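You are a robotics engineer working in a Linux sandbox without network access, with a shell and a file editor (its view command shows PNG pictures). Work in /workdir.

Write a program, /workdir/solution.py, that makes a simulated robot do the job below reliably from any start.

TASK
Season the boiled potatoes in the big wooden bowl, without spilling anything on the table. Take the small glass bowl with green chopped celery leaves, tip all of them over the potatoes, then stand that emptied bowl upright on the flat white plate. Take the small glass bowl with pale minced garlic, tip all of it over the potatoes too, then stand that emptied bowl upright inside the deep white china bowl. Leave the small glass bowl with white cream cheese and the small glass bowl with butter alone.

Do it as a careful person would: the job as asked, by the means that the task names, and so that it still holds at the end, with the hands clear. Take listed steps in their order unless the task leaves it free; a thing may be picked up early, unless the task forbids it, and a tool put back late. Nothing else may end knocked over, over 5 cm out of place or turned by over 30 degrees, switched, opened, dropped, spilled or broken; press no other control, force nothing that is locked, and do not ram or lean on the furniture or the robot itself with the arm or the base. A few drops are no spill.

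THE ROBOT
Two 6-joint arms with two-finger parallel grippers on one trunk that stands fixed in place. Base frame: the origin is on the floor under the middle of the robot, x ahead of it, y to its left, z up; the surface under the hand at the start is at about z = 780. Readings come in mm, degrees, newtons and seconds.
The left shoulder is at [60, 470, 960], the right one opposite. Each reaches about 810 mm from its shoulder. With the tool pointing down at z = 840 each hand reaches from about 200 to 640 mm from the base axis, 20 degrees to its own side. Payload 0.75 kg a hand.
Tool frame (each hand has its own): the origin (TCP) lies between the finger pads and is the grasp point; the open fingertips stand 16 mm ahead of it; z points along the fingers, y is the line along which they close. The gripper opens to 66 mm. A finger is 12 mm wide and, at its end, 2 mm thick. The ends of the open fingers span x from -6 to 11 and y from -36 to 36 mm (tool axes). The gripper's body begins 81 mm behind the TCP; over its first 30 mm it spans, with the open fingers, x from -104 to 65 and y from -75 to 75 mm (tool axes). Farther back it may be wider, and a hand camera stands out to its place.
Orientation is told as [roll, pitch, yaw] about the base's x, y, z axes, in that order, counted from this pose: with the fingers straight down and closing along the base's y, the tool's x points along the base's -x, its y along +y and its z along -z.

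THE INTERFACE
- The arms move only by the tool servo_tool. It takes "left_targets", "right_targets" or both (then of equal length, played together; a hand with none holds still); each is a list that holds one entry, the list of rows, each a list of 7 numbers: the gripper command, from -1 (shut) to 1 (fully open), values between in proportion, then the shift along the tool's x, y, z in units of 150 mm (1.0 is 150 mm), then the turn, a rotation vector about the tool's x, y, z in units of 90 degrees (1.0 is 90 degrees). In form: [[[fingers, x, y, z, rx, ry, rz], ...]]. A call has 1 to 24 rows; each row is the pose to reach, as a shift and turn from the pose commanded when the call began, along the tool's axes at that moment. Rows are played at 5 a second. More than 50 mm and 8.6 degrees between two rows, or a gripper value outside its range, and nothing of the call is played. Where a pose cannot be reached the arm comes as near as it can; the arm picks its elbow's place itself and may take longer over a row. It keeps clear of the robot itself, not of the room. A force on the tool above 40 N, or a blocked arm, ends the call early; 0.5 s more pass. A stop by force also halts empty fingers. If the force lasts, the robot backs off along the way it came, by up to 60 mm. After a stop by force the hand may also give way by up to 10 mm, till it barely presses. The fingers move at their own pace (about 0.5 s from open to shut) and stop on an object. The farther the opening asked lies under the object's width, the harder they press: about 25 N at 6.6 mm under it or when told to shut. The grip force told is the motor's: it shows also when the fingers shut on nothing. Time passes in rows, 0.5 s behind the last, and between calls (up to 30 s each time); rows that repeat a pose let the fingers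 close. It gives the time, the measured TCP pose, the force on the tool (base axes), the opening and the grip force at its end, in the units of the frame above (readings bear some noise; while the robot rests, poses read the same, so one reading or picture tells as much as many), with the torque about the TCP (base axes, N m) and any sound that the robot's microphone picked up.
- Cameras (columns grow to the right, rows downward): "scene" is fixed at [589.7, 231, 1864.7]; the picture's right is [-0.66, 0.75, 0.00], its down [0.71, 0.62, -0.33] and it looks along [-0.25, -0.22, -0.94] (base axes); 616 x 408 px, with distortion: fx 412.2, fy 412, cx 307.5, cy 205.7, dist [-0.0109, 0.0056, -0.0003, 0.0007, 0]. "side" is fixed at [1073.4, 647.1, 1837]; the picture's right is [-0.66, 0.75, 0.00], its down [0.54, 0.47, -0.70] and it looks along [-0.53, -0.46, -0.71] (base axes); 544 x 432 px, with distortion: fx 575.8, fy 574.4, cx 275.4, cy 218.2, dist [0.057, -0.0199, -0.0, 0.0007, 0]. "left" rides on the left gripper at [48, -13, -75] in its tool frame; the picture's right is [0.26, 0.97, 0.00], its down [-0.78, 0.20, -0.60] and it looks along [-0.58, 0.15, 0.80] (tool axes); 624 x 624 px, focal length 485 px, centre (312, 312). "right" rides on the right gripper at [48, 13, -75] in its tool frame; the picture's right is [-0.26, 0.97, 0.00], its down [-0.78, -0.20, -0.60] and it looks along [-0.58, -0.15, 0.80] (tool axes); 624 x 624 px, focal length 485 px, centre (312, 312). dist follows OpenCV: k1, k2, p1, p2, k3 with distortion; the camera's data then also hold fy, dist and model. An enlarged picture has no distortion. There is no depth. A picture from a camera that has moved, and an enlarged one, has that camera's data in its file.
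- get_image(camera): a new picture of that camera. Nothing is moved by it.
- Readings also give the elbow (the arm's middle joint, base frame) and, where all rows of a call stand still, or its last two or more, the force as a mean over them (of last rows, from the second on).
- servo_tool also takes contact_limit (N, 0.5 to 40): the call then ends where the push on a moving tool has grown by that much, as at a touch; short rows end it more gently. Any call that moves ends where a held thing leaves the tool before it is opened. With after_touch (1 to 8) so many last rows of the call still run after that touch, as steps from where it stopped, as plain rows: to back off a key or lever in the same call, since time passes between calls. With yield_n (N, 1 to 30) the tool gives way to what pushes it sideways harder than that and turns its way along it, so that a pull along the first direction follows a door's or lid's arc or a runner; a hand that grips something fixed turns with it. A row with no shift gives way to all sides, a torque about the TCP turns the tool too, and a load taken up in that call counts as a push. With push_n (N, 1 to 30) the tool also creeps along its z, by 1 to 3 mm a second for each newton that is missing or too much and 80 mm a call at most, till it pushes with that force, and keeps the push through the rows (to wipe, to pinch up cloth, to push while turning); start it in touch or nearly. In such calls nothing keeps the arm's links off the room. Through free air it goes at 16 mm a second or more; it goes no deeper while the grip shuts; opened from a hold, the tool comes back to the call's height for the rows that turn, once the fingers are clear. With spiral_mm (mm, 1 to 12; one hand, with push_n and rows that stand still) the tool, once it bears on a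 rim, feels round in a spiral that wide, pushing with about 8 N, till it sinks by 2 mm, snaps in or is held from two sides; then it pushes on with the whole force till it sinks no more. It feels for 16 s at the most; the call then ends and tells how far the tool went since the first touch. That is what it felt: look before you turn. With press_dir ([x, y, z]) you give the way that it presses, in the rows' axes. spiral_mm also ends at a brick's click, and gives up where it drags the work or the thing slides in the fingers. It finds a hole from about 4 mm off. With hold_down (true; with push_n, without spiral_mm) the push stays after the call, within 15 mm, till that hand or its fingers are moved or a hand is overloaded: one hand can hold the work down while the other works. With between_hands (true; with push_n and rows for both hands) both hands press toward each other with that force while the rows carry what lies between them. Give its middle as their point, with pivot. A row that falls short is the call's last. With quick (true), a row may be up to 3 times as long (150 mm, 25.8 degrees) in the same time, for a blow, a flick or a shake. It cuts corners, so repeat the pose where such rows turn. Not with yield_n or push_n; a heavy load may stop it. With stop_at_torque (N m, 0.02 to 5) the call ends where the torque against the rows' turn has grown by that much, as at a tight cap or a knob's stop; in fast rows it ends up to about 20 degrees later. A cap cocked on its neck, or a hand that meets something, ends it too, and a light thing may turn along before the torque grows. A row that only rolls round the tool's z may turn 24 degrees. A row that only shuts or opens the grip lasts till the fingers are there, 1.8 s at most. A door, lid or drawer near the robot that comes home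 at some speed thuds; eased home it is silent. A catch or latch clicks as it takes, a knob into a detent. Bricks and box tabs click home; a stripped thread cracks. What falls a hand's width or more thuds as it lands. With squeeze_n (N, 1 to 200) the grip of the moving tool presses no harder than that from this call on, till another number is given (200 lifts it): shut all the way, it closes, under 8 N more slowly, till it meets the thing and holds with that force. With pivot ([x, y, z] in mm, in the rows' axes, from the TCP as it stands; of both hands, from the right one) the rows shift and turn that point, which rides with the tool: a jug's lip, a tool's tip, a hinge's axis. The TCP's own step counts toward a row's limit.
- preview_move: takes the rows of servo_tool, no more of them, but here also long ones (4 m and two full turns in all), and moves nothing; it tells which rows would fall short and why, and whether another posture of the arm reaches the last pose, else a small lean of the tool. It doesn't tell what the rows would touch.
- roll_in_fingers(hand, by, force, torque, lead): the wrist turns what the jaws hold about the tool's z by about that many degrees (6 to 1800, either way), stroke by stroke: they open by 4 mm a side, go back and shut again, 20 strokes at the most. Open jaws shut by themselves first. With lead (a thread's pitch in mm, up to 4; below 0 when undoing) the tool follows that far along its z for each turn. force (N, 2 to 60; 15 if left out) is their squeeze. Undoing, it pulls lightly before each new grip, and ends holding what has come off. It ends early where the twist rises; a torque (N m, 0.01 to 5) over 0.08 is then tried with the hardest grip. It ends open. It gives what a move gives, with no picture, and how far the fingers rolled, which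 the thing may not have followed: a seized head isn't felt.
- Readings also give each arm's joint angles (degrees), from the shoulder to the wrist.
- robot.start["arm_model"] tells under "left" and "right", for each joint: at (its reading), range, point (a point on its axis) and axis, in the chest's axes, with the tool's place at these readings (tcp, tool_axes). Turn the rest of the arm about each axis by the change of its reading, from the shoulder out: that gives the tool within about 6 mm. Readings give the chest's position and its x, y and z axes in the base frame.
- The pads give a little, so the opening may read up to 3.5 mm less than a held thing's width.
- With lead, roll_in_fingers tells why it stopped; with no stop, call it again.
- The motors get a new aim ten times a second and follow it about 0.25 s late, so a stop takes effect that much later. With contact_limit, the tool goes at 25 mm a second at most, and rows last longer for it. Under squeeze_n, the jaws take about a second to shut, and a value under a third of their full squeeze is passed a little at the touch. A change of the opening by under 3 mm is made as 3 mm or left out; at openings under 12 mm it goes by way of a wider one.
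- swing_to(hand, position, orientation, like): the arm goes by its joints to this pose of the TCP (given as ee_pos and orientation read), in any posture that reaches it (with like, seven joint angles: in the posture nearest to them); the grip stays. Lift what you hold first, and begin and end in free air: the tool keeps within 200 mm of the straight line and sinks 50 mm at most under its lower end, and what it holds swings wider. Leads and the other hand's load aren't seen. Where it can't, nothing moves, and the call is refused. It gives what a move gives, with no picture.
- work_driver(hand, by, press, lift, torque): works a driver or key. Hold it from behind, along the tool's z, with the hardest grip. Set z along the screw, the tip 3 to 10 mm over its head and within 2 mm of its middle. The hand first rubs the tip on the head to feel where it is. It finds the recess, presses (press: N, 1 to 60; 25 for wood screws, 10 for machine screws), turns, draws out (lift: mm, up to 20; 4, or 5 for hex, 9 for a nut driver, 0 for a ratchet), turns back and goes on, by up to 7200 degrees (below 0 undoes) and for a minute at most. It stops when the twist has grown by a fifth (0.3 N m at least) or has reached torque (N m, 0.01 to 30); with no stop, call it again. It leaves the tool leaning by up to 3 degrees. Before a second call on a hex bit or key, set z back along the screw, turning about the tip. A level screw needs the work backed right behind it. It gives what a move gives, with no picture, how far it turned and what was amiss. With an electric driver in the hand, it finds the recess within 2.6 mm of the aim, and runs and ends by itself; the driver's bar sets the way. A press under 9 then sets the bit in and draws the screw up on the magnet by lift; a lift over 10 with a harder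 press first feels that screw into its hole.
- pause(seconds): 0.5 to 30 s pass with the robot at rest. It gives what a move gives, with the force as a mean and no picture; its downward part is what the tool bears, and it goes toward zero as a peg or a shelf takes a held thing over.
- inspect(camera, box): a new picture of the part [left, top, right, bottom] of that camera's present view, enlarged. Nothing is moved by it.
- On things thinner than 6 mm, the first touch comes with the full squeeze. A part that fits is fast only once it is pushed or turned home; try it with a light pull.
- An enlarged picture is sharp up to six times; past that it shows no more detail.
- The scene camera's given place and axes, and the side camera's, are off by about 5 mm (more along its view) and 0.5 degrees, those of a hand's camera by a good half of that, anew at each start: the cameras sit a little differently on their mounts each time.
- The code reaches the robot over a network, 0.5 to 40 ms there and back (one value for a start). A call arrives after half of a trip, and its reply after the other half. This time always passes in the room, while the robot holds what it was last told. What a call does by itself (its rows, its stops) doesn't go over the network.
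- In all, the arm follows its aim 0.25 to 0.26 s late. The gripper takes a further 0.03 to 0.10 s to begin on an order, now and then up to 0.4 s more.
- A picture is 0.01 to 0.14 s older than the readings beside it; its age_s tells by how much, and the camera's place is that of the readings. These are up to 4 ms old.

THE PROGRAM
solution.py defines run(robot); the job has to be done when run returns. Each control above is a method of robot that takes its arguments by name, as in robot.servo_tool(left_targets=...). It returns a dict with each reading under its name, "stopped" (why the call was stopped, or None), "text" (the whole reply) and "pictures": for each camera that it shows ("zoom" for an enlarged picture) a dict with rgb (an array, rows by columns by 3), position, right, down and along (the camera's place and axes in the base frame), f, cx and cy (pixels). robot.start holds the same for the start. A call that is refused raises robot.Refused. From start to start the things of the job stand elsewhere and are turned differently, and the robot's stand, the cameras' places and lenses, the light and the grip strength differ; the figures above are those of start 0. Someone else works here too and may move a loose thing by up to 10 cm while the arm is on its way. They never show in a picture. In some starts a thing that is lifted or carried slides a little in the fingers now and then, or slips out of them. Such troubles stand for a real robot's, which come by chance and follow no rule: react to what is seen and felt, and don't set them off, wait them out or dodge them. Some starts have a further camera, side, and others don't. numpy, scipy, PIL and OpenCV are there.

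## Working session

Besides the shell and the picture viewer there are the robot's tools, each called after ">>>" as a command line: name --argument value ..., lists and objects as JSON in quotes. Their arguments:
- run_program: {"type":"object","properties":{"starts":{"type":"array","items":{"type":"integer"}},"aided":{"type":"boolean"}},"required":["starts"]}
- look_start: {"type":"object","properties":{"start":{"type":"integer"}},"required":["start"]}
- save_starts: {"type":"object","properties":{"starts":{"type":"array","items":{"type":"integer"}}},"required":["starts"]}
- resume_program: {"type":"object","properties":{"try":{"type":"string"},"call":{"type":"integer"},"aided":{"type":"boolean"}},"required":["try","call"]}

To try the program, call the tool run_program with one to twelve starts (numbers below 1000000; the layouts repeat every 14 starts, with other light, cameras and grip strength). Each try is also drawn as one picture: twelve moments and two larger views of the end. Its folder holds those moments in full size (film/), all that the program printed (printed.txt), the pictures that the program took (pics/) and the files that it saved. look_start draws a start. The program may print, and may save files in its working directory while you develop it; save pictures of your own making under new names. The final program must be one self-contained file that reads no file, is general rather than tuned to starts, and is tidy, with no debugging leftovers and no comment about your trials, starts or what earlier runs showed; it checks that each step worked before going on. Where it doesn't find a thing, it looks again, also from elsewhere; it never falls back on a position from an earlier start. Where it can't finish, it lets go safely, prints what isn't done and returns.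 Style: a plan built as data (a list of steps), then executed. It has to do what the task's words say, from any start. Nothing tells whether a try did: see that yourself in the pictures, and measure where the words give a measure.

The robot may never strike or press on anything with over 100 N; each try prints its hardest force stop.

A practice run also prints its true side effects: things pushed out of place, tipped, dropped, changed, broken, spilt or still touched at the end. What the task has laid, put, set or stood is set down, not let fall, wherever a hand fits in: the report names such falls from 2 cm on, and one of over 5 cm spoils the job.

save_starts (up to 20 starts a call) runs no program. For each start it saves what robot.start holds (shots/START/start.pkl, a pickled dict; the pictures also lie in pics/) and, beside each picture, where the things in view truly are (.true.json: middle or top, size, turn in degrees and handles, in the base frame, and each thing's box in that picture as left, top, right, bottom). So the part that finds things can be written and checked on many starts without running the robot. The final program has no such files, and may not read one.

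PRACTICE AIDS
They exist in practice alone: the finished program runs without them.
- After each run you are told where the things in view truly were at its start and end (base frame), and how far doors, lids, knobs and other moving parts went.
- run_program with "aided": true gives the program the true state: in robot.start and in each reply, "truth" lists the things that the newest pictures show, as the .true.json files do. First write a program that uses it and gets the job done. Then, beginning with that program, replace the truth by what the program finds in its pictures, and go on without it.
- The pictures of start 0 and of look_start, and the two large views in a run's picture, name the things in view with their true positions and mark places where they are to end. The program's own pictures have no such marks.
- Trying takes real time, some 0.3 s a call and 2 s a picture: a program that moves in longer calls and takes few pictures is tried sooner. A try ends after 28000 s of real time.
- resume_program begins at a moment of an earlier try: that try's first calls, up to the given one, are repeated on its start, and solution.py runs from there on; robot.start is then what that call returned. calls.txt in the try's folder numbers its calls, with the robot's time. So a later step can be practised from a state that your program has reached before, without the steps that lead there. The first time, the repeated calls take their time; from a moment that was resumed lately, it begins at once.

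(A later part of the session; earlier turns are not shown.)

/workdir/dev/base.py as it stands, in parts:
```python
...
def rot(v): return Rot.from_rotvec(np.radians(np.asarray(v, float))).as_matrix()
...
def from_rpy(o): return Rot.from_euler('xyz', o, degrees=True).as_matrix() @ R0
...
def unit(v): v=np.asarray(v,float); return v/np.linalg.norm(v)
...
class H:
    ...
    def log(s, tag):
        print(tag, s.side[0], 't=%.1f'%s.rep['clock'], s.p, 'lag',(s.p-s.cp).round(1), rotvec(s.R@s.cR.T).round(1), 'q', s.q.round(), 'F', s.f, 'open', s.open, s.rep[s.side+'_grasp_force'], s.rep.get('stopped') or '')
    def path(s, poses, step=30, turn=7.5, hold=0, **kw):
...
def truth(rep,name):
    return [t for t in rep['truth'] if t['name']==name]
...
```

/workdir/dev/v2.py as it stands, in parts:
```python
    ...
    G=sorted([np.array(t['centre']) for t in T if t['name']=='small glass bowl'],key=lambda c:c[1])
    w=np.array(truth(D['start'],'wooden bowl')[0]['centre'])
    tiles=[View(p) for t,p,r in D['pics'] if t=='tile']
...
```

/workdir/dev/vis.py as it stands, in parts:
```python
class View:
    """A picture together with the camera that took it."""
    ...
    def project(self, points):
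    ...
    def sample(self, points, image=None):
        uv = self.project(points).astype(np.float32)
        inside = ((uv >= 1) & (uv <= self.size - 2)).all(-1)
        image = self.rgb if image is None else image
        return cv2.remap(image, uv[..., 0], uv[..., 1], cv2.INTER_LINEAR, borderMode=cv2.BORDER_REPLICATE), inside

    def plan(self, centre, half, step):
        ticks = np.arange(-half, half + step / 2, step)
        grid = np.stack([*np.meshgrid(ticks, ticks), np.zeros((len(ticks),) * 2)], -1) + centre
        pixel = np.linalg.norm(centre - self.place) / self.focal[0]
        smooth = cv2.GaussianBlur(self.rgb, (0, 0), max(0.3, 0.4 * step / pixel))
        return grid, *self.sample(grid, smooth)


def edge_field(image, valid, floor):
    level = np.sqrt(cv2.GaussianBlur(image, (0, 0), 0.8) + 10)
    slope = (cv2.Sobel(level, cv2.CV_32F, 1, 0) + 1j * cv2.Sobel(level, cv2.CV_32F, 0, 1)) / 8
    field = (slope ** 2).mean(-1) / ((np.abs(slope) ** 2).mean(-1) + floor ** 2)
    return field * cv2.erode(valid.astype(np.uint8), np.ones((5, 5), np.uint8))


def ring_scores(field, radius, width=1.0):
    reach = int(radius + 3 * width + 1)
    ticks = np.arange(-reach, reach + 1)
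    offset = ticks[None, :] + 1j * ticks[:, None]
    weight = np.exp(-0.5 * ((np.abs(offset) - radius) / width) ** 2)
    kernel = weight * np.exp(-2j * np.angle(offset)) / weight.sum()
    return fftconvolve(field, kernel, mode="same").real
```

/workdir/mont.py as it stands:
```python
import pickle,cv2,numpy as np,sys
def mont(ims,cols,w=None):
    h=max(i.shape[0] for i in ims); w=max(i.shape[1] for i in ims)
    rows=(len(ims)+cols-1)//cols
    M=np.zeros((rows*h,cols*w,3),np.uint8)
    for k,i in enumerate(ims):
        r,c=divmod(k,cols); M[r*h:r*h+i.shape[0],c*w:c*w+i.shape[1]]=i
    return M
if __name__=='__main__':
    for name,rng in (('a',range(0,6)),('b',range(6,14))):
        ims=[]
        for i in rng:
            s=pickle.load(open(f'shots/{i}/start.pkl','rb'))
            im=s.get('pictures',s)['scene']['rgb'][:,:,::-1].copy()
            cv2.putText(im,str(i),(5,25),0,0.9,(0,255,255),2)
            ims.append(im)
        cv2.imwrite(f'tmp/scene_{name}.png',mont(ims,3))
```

View /workdir/tmp/m.png

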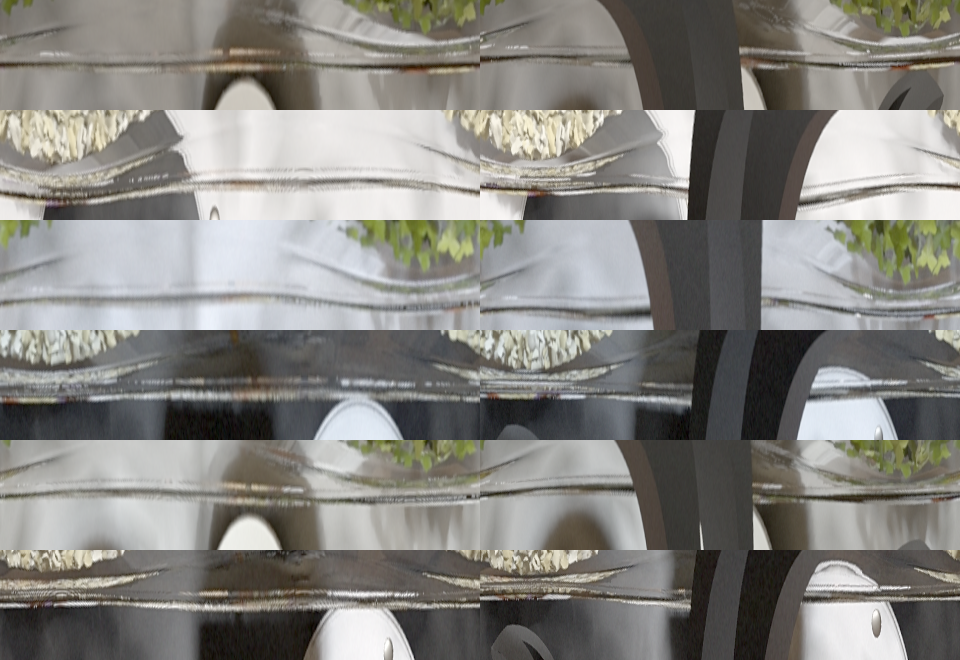

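```bash
cd /workdir; cat >> dev/vis.py <<'E'


def plane_axes(normal):
    first = unit(np.cross([0.0, 1.0, 0.0] if abs(normal[1]) < 0.9 else [1.0, 0.0, 0.0], normal))
    return first, np.cross(normal, first)


def trace_rim(view, centre, normal, radius, window):
    """Points of the outermost clear edge within the window about a circle."""
    first, second = plane_axes(normal)
    angles = np.linspace(0, 2 * np.pi, 600, endpoint=False)
    spokes = np.outer(np.cos(angles), first) + np.outer(np.sin(angles), second)
    pixel = np.linalg.norm(centre - view.place) / view.focal[0]
    offsets = np.arange(-window - 2 * pixel, window + 2 * pixel, pixel / 2)
    strip, inside = view.sample(centre + (radius + offsets)[:, None, None] * spokes)
    level = cv2.GaussianBlur(np.sqrt(strip + 10), (0, 0), sigmaX=2.0, sigmaY=1.4)
    across = np.sqrt((np.gradient(level, axis=0) ** 2).mean(-1))
    along = np.sqrt((np.gradient(level, axis=1) ** 2).mean(-1)) * (pixel / 2) / (2 * np.pi * radius / 600)
    points = []
    for k in range(0, 600, 5):
        g = across[:, k]
        peaks = [i for i in range(3, len(g) - 3)
                 if g[i - 1] <= g[i] > g[i + 1] and g[i] > max(0.03, 0.35 * g.max(), 2 * along[i, k])]
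        if peaks and inside[:, k].all():
            points.append(centre + (radius + offsets[peaks[-1]]) * spokes[k])
    return np.array(points).reshape(-1, 3)


def fit_rim(view, centre, normal, radius, windows=(3.0, 2.0, 1.2), slack=(30.0, 30.0, 30.0, 5.0, 5.0)):
    first, second = plane_axes(normal)

    def circle(x):
        return centre + x[0] * first + x[1] * second + x[2] * normal, rot(x[3] * first + x[4] * second) @ normal

    def misses(x, rays):
        c, n = circle(x)
        hits = view.place + rays * (((c - view.place) @ n) / (rays @ n))[:, None]
        return np.linalg.norm(hits - c, axis=1) - radius

    x = np.zeros(5)
    for window in windows:
        rays = trace_rim(view, *circle(x), radius, window) - view.place
        if len(rays) < 12:
            return centre, normal, 0.0
        def residuals(x):
            miss = misses(x, rays) / (0.2 * window)
            return np.concatenate([np.sign(miss) * np.sqrt(np.log1p(miss ** 2)), x / slack])
        x = least_squares(residuals, x, diff_step=None).x
    return *circle(x), np.sum(np.abs(misses(x, rays)) < 0.35 * windows[-1]) / 120


def match_rim(view, guess, radius, reach, sizes, step):
    grid, image, valid = view.plan(guess, reach + radius * max(sizes) + 8, step)
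    field = edge_field(image, valid, 0.08)
    near = np.linalg.norm(grid - guess, axis=-1) <= reach
    best = (-1.0, guess)
    for size in sizes:
        r = size * radius / step
        score = np.where(near, ring_scores(field, r - 1.5, 1.5) - 0.6 * ring_scores(field, r + 4, 1.5), -1)
        at = np.unravel_index(score.argmax(), score.shape)
        if score[at] > best[0]:
            best = (score[at], view.place + (grid[at] - view.place) / size)
    return best
E
cat > dev/v4.py <<'E'
import sys,glob,time; sys.path.insert(0,'dev'); sys.path.insert(0,'.')
from base import *
from scipy.signal import fftconvolve
from scipy.optimize import least_squares
from mont import mont
exec(open('dev/vis.py').read())
np.set_printoptions(suppress=True,linewidth=200)
for f in sorted(glob.glob('runs/004_*/data.pkl')):
    D=pickle.load(open(f,'rb')); o=[]
    for tag,p,r in D['pics']:
        if tag not in('hover','near'): continue
        v=View(p); G=[np.array(t['centre']) for t in r['truth'] if t['name']=='small glass bowl']
        c=min(G,key=lambda g:np.linalg.norm(g-v.place))+[0,0,20]
        t=time.time()
        s,c1=match_rim(v,c,43.5,25,np.arange(0.84,1.18,0.015),0.5)
        c2,n,q=fit_rim(v,c1,UP,43.5)
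        o.append('%.2f %.2f %s %s'%(s,q,(c2-c).round(1),np.degrees(n[:2]).round(1)))
    print(f[9:16],' | '.join(o[:2]),'\n       ',' | '.join(o[2:]))
print(time.time()-t)
E
python3 dev/v4.py
```

```text
start1/ 0.72 0.77 [4.5 2.2 0.1] [ 1.4 -0.6] | 0.56 0.65 [ 4.9 -3.5 -3.2] [ 3.4 -1.7] 
        0.74 0.74 [ 0.4 -6.2  9.5] [3.  2.5] | 0.46 0.68 [ 5.  -2.1  7.7] [0.2 4.1]
start10 0.81 0.82 [ 5.  -0.8 11.3] [ 0.2 -3.5] | 0.55 0.53 [ 6.8 -5.3 12. ] [ 0.5 -2.3] 
        0.65 0.91 [0.3 1.9 1.3] [ 1.1 -0.2] | 0.57 0.72 [0.4 1.2 0.9] [ 1.6 -0.1]
start11 0.72 0.72 [-1.2  2.  -5.3] [2.3 1.4] | 0.57 0.56 [-1.6  3.2 -6.7] [3.2 0.8] 
        0.70 0.97 [-2.8  6.8 -8.4] [ 0.8 -1.4] | 0.59 0.72 [-3.9  4.7 -9.2] [ 0.1 -1.4]
start13 0.78 0.72 [ 3.5 -2.4 -2.4] [-1.8 -1.1] | 0.54 0.53 [ 1.9 -1.7 -2.9] [0.6 0.9] 
        0.77 0.93 [ 2.3  0.5 -2.9] [-2.5  1.1] | 0.51 0.59 [ 1.   1.3 -4.4] [-0.1  1. ]
start2/ 0.84 0.79 [ 0.9 -2.7 -2.3] [ 0.6 -2.3] | 0.60 0.57 [ 1.5 -1.9 -1.3] [ 1.  -1.2] 
        0.71 0.93 [-5.4 -0.1 -1.3] [ 1.7 -0.7] | 0.56 0.62 [-5.7 -1.9 -3. ] [1.6 1. ]
start3/ 0.66 0.72 [-0.7 -2.1 -7.1] [0.4 2.7] | 0.51 0.53 [-4.3  1.3 -6.8] [2.8 0.5] 
        0.75 0.86 [ 1.2 -0.9  7.4] [-0.3  1. ] | 0.58 0.52 [1.4 1.9 7.1] [1.6 1.7]
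start4/ 0.63 0.78 [-1.2  1.3 -0.1] [ 3.5 -2.5] | 0.56 0.67 [ 0.3 -2.4 -0.4] [ 3.2 -1.9] 
        0.77 0.99 [ 9.4 -1.   3.7] [-1.6  2.4] | 0.53 0.71 [7.8 3.6 0.3] [-1.2  2.1]
start5/ 0.60 0.73 [-4.2  1.   5.8] [ 5.7 -2.1] | 0.52 0.67 [0.7 0.9 5.6] [ 6.  -1.8] 
        0.72 0.97 [-4.2  2.6  4.5] [ 0.9 -0.4] | 0.51 0.62 [-4.3  2.1  5.3] [ 1.2 -1.5]
start6/ 0.70 0.68 [ 6.8 -1.  -0.2] [0.3 0.4] | 0.58 0.62 [ 4.6 -2.  -2.1] [ 2.4 -0.5] 
        0.78 0.99 [ 5.   5.2 -4.6] [-1.3  0.4] | 0.47 0.53 [ 2.2  6.5 -4.5] [-1.   4.4]
start7/ 0.79 0.74 [ 3.6 -3.1 11.1] [ 2.1 -2.3] | 0.60 0.63 [ 4.7 -7.4 10.5] [ 3.5 -3.5] 
        0.77 1.00 [-3.7  0.   0.1] [ 1.9 -0.6] | 0.55 0.70 [-3.3 -2.5 -1.2] [2.3 0.5]
start8/ 0.69 0.75 [ 3.3  2.4 -0.1] [-2.9  1.2] | 0.55 0.57 [-0.3  3.2 -2.6] [-1.3  1.8] 
        0.71 0.88 [  4.    7.7 -10. ] [-3.  -2.4] | 0.61 0.59 [ -2.1   4.  -12.6] [-0.6 -1.9]
start9/ 0.70 0.69 [ 2.8  3.9 -0.6] [1.2 0.2] | 0.54 0.52 [ 1.3 -1.6 -1.8] [-1.4 -1.6] 
        0.73 0.82 [ 5.  -5.6  8.1] [0.4 2.4] | 0.59 0.56 [5.3 0.1 7.6] [0.7 2.4]
0.8862619400024414
```

```bash
cd /workdir; cat > dev/v5.py <<'E'
import sys,glob,time; sys.path.insert(0,'dev'); sys.path.insert(0,'.')
from base import *
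from scipy.signal import fftconvolve
from scipy.optimize import least_squares,minimize
from scipy.ndimage import map_coordinates
from mont import mont
exec(open('dev/vis.py').read())
np.set_printoptions(suppress=True,linewidth=200)
import json
# reference: right camera picture with a bright background
pic=json.load(open('runs/002_start0/pics/007_right.json')); pic['rgb']=cv2.imread('runs/002_start0/pics/007_right.png')[:,:,::-1]
s0=pickle.load(open('shots/0/start.pkl','rb')); Rr=from_rpy(s0['right_orientation']); p0=s0['pictures']['right']
A=np.array([p0['right'],p0['down'],p0['along']])@Rr; C=(p0['position']-s0['right_ee_pos'])@Rr; print(A.round(3),C.round(1))
def back(uv,yf):
    d=np.array([(uv[0]+.5-312)/484.7,(uv[1]+.5-312)/484.7,1])@A
    t=100
    for i in range(30):
        P=C+t*d; t=(yf(P)-C[1])/d[1] if abs(d[1])>0.25 else t
    return C+t*d
def atz(uv,z):
    d=np.array([(uv[0]+.5-312)/484.7,(uv[1]+.5-312)/484.7,1])@A; return C+d*(z-C[2])/d[2]
for uv in ((152,252),(171,288),(470,173),(472,212)): print(uv,atz(uv,16).round(1),atz(uv,12).round(1))
for uv in ((171,288),(140,455),(108,624)): print(uv,back(uv,lambda P:-33).round(1))
for uv in ((472,212),(520,320),(600,480)): print(uv,[atz(uv,z).round(1) for z in (10,0,-10,-20,-30)])
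im=pic['rgb'][:,:,::-1]
a=cv2.resize(im[220:340,100:220],None,fx=5,fy=5,interpolation=cv2.INTER_CUBIC); b=cv2.resize(im[140:260,440:560],None,fx=5,fy=5,interpolation=cv2.INTER_CUBIC)
cv2.imwrite('tmp/m.png',(255*(np.hstack([a,b])/255.)**0.6).astype(np.uint8))
E
python3 dev/v5.py
```

```text
[[-0.257  0.966  0.001]
 [-0.776 -0.206 -0.597]
 [-0.576 -0.154  0.803]] [ 47.6  13.6 -74.6]
(152, 252) [  6.6 -32.6  16. ] [  8.4 -30.5  12. ]
(171, 288) [ -3.  -32.6  16. ] [ -0.7 -30.5  12. ]
(470, 173) [ 6.8 34.2 16. ] [ 8.6 33.3 12. ]
(472, 212) [-1.6 34.  16. ] [ 0.6 33.1 12. ]
(171, 288) [ -3.4 -33.   16.8]
(140, 455) [-12.3 -33.  -22.2]
(108, 624) [-17.7 -33.  -46.4]
(472, 212) [array([ 1.7, 32.7, 10. ]), array([ 7.1, 30.4,  0. ]), array([ 12.6,  28.2, -10. ]), array([ 18. ,  25.9, -20. ]), array([ 23.4,  23.7, -30. ])]
(520, 320) [array([-27.2,  41.2,  10. ]), array([-18.3,  37.9,   0. ]), array([ -9.5,  34.7, -10. ]), array([ -0.6,  31.4, -20. ]), array([  8.2,  28.2, -30. ])]
(600, 480) [array([-94.2,  63.3,  10. ]), array([-77.5,  57.4,   0. ]), array([-60.7,  51.5, -10. ]), array([-43.9,  45.7, -20. ]), array([-27.2,  39.8, -30. ])]
```

View /workdir/tmp/m.png

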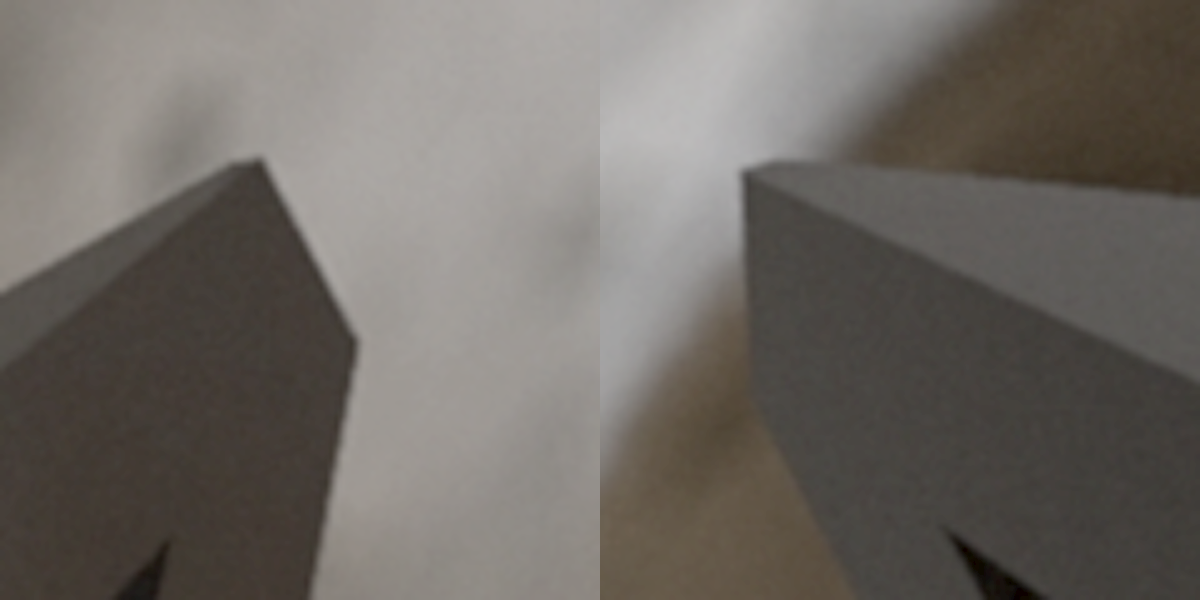

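```bash
cd /workdir; cat > dev/v6.py <<'E'
exec(open('dev/v5.py').read().split('def back')[0])
def pr(P,sh):
    d=(np.atleast_2d(P)-C)@A.T-sh; return d[:,:2]/d[:,2:]*484.7+311.5
def dl(uv,a,b,sh):
    p,q=pr([a,b],sh); t=unit(q-p); return (uv[0]-p[0])*t[1]-(uv[1]-p[1])*t[0]
def res(x):
    sh=np.array([x[0],0,x[1]]); x1,x2,x3,x4,y4,y2=x[2:]; r=[]
    for s,pts in((-1,[(152,251.5),(171,287.6),(140,455),(147,252.2),(99.5,278.6)]),(1,[(468.4,174),(471,219),(488.5,259.5),(475,171.8),(559.5,178.8)])):
        r+=list(pr([x2,33*s,16],sh)[0]-pts[0])+list(pr([x1,33*s,16],sh)[0]-pts[1])
        r.append(dl(pts[2],[x1,33*s,16],[x3,33*s,-35],sh))
        r+=[dl(p,[x2,y2*s,16],[x4,y4*s,-15],sh) for p in pts[3:]]
    return r
o=least_squares(res,[0,0,-2.5,6.7,-15,15,40,35]); print(o.x.round(2),o.fun.round(1))
x1,x2,x3,x4,y4,y2=o.x[2:]
EDGES=np.array([[[x1,33,16],[x2,33,16]],[[x1,33,16],[x3,33,-35]],[[x2,y2,16],[x4,y4,-15]]])
def calib(items):
    seg=np.concatenate([EDGES,EDGES*[1,-1,1]]); t=np.linspace(0.06,0.94,24)[:,None]
    pts=seg[:,None,0]*(1-t)+seg[:,None,1]*t
    pic,p,R=items[0]; v=View(pic); cam=(p+pts@R.T-v.place)@v.axes.T
    def px(sh): 
        d=cam-sh[...,None,None,:]; return d[...,:2]/d[...,2:]*v.focal+v.centre-0.5
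    uv=px(np.zeros(3)); dirn=uv[:,-1]-uv[:,0]; ang=np.arctan2(dirn[:,1],dirn[:,0])+np.pi/2
    F=np.mean([edge_field(View(i[0]).rgb,np.ones((624,624),bool),0.15) for i in items],0)
    best=np.zeros(3)
    for blur,span,n in((2.5,9,31),(1.0,1.2,13)):
        maps=[cv2.GaussianBlur((F*np.exp(-2j*a)).real,(0,0),blur) for a in ang]
        g=np.linspace(-span,span,n); sh=best+np.stack(np.meshgrid(g,g,g),-1).reshape(-1,3)
        U=np.clip(np.rint(px(sh)).astype(int),0,623)
        sc=np.stack([m[U[:,k,:,1],U[:,k,:,0]].mean(-1) for k,m in enumerate(maps)],1)
        k=sc.mean(1).argmax(); best=sh[k]
    return best,sc[k]
allsh=[]
for i in range(20):
    s=pickle.load(open(f'shots/{i}/start.pkl','rb')); o=[]
    fs=glob.glob(f'runs/004_start{i}/data.pkl')
    for side in('right','left'):
        t=time.time()
        sh,sc=calib([(s['pictures'][side],np.array(s[side+'_ee_pos']),from_rpy(s[side+'_orientation']))]); allsh.append(sh)
        o.append('%s %.2f'%(sh.round(1),sc.mean()))
        if fs:
            D=pickle.load(open(fs[0],'rb')); tag,p,r=[x for x in D['pics'] if x[0]=='hover'][side=='left']
            sh,sc=calib([(p,np.array(r[side+'_ee_pos']),from_rpy(r[side+'_orientation']))]); o.append('h %s %.2f'%(sh.round(1),sc.mean()))
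    print(i,' | '.join(o))
print(np.mean(allsh,0),np.std(allsh,0),time.time()-t)
E
python3 dev/v6.py
```

```text
[[-0.257  0.966  0.001]
 [-0.776 -0.206 -0.597]
 [-0.576 -0.154  0.803]] [ 47.6  13.6 -74.6]
[ -0.61   0.54  -2.93   6.71 -14.43  12.31  50.71  34.6 ] [-0.1  0.1  0.2  0.4 -0.1  0.   0.  -0.6  0.   0.2 -0.4 -0.4  0.   0. ]
0 [-0.6  0.   0.4] 0.71 | [ 2.2  2.8 -2. ] 0.66Traceback (most recent call last):
  File "/workdir/dev/v6.py", line 42, in <module>
    sh,sc=calib([(p,np.array(r[side+'_ee_pos']),from_rpy(r[side+'_orientation']))]); o.append('h %s %.2f'%(sh.round(1),sc.mean()))
                             ~^^^^^^^^^^^^^^^^
KeyError: 'right_ee_pos'
```

```bash
cd /workdir; python3 - <<'E'
s=open('dev/v6.py').read()
s=s.replace("sh,sc=calib([(p,np.array(r[side+'_ee_pos']),from_rpy(r[side+'_orientation']))]);","p={**s['pictures'][side],'rgb':p['rgb']}; sh,sc=calib([(p,np.array(s[side+'_ee_pos']),from_rpy(s[side+'_orientation']))]);")
s+="print(r.keys())\n"
open('dev/v6.py','w').write(s)
E
python3 dev/v6.py | tail -22
```

```text
0 [-0.6  0.   0.4] 0.71 | [ 2.2  2.8 -2. ] 0.66
1 [-2.8 -0.8 -1.2] 0.60 | h [-2.8 -0.6 -1.6] 0.70 | [-0.8  1.8  6. ] 0.60 | h [-1.   1.6  6.2] 0.73
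2 [-4.8 -0.2  2.8] 0.68 | h [-4.8 -0.2  2.8] 0.71 | [-6.6  0.4 -1. ] 0.63 | h [-6.8  0.6 -1.2] 0.69
3 [4.6 4.  0.6] 0.70 | h [4.8 4.  0.6] 0.64 | [-2.2 -1.2  2.2] 0.52 | h [-2.4 -1.2  2.2] 0.70
4 [ 2.4 -1.6  1. ] 0.73 | h [ 2.6 -1.6  0.8] 0.73 | [1.8 0.8 2. ] 0.55 | h [1.8 0.6 2.4] 0.52
5 [-1.   2.8  8.6] 0.62 | h [-1.   2.8  8.4] 0.66 | [-3.2 -1.   6.2] 0.56 | h [-3.4 -0.8  5.8] 0.60
6 [-0.6  0.2  1.4] 0.68 | h [-0.6  0.2  1.6] 0.74 | [ 2.4 -2.  -1.6] 0.54 | h [ 2.4 -2.  -2. ] 0.54
7 [ 0.4 -1.4  4.4] 0.74 | h [ 0.6 -1.4  4.4] 0.75 | [-0.6  0.6  4.6] 0.68 | h [-0.6  0.6  4.4] 0.45
8 [1.8 1.6 4. ] 0.67 | h [1.8 1.6 4.2] 0.70 | [-1.6  2.4  3.4] 0.65 | h [-1.6  2.4  3.4] 0.77
9 [ 1.8  1.2 -2.6] 0.65 | h [ 1.8  1.2 -2.6] 0.77 | [-1.2  4.   5.6] 0.61 | h [-1.4  4.   5.6] 0.60
10 [-0.8  1.8  6.8] 0.76 | h [-0.8  1.8  7. ] 0.80 | [1.8 2.  4.4] 0.68 | h [1.6 2.2 4.2] 0.66
11 [-1.6  4.  -2. ] 0.76 | h [-1.6  4.  -2. ] 0.79 | [ 1.2 -0.6 -2. ] 0.65 | h [ 1.  -0.6 -2. ] 0.57
12 [ 0.   1.  -2.4] 0.76 | [ 1.8 -0.6  5.2] 0.61
13 [0.  0.6 1. ] 0.69 | h [0.  0.6 1. ] 0.72 | [ 0.   0.2 -3.6] 0.71 | h [ 0.   0.2 -3.6] 0.82
14 [-0.2  3.4 -1.2] 0.74 | [-2.2  4.6 -3. ] 0.53
15 [ 1.6  2.  -1.6] 0.65 | [-0.8 -2.4 -3.6] 0.56
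16 [-2.8  1.4  1.8] 0.74 | [-2.8 -0.2  2.6] 0.63
17 [-0.4 -0.6  2.4] 0.72 | [ 0.4  3.2 -0.4] 0.59
18 [-0.6  1.   2. ] 0.64 | [-4.8  0.6  1.6] 0.53
19 [-0.2  3.8 -0.8] 0.73 | [-0.8  1.2 -2.6] 0.51
[-0.495  1.02   1.235] [2.19726535 1.79988889 3.1581284 ] 0.5599477291107178
dict_keys(['stopped', 'taken', 'truth'])
```

```bash
cd /workdir
cat > dev/v7.py <<'E'
import sys,glob,time; sys.path.insert(0,'dev'); sys.path.insert(0,'.')
from base import *
from scipy.signal import fftconvolve
from scipy.ndimage import maximum_filter
exec(open('dev/vis.py').read())
np.set_printoptions(suppress=True,linewidth=200)
def white(rgb):
    px=rgb.reshape(-1,3)[::3]+1; hi=px.max(1); grey=(px.min(1)>0.72*hi)&(hi<250)&(hi>50)
    px=px[grey]; px=px[px.mean(1)>=np.median(px.mean(1))]
    return np.median(px/px.mean(1,keepdims=True),0)
def disc(m,r):
    k=cv2.getStructuringElement(cv2.MORPH_ELLIPSE,(2*r+1,2*r+1)).astype(np.float32); return cv2.filter2D(m.astype(np.float32),-1,k/k.sum())
def feats(v,c,half,w):
    g,im,ok=v.plan(c,half,1.0); im=(im+4)/w
    L=np.log(im.mean(-1)); grain=cv2.GaussianBlur(np.abs(L-cv2.GaussianBlur(L,(0,0),1.6)),(0,0),1.5)
    s=np.log(cv2.GaussianBlur(im,(0,0),1.5)); yellow=(s[...,0]+s[...,1])/2-s[...,2]; red=s[...,0]-s[...,1]
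    return g,ok,grain,yellow,red,np.exp(L)
if __name__=='__main__':
  for f in sorted(glob.glob('runs/004_*/data.pkl')):
    D=pickle.load(open(f,'rb')); T=D['start']['truth']; base=View(D['pics'][0][1]); W=white(base.rgb)
    G=sorted([np.array(t['centre']) for t in T if t['name']=='small glass bowl'],key=lambda c:c[1])
    w=np.array(truth(D['start'],'wooden bowl')[0]['centre'])
    g,im,ok=base.plan(np.array([*w[:2],864]),200,2.0); S=ring_scores(edge_field(im,ok,0.08),147/2,0.8); bias=g[np.unravel_index(S.argmax(),S.shape)]-w
    tiles=[View(p) for t,p,r in D['pics'] if t=='tile']; o=[]
    for k,c in enumerate([G[0],G[-1],w+[286,18,0],w+[0,0,0]]):
        c=np.array([*(c+bias)[:2],800.])
        v=max(tiles,key=lambda v:min(v.project(c).min(),(v.size-v.project(c)).min()))
        g,ok,gr,ye,re,L=feats(v,c,30,W); m=np.linalg.norm(g-c,axis=-1)<18
        o.append('%.3f/%.3f y%.2f r%.2f L%d'%(*np.percentile(gr[m],[20,50]),np.median(ye[m]),np.median(re[m]),np.median(L[m])))
    print(f[9:16],' | '.join(o))
E
python3 dev/v7.py
```

```text
start1/ 0.127/0.165 y0.94 r-0.07 L44 | 0.073/0.092 y0.16 r0.02 L166 | 0.044/0.070 y0.02 r-0.01 L201 | 0.017/0.083 y0.37 r0.07 L161
start10 0.092/0.130 y0.79 r-0.11 L48 | 0.070/0.089 y0.10 r-0.00 L159 | 0.019/0.036 y-0.02 r-0.03 L213 | 0.024/0.086 y0.30 r0.04 L169
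start11 0.129/0.164 y0.76 r-0.08 L51 | 0.096/0.118 y0.14 r0.01 L159 | 0.049/0.078 y-0.01 r-0.02 L198 | 0.026/0.120 y0.33 r0.06 L164
start13 0.104/0.138 y0.76 r-0.10 L58 | 0.075/0.091 y0.11 r-0.01 L183 | 0.000/0.000 y-0.05 r-0.03 L179 | 0.020/0.064 y0.28 r0.03 L195
start2/ 0.097/0.125 y0.79 r-0.10 L47 | 0.070/0.094 y0.14 r0.01 L155 | 0.039/0.065 y0.00 r-0.02 L201 | 0.026/0.100 y0.33 r0.06 L167
start3/ 0.145/0.206 y0.91 r-0.08 L54 | 0.095/0.121 y0.16 r0.02 L151 | 0.053/0.092 y0.01 r-0.01 L189 | 0.018/0.055 y0.34 r0.06 L176
start4/ 0.115/0.157 y0.98 r-0.08 L37 | 0.061/0.076 y0.16 r0.01 L151 | 0.039/0.059 y-0.01 r-0.02 L190 | 0.013/0.059 y0.37 r0.05 L137
start5/ 0.103/0.128 y0.87 r-0.07 L45 | 0.072/0.091 y0.16 r0.02 L175 | 0.043/0.076 y0.01 r-0.01 L205 | 0.017/0.056 y0.33 r0.05 L181
start6/ 0.128/0.163 y0.85 r-0.08 L44 | 0.071/0.094 y0.14 r0.02 L163 | 0.043/0.065 y0.00 r-0.01 L192 | 0.026/0.106 y0.34 r0.06 L157
start7/ 0.118/0.145 y0.85 r-0.11 L60 | 0.079/0.099 y0.11 r-0.01 L166 | 0.046/0.075 y-0.03 r-0.04 L190 | 0.014/0.061 y0.30 r0.03 L185
start8/ 0.146/0.188 y0.74 r-0.08 L62 | 0.096/0.116 y0.16 r0.01 L162 | 0.047/0.073 y-0.00 r-0.01 L234 | 0.016/0.088 y0.31 r0.04 L208
start9/ 0.125/0.156 y0.86 r-0.08 L49 | 0.052/0.066 y0.14 r0.01 L162 | 0.035/0.052 y0.01 r-0.01 L194 | 0.016/0.072 y0.34 r0.05 L165
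```

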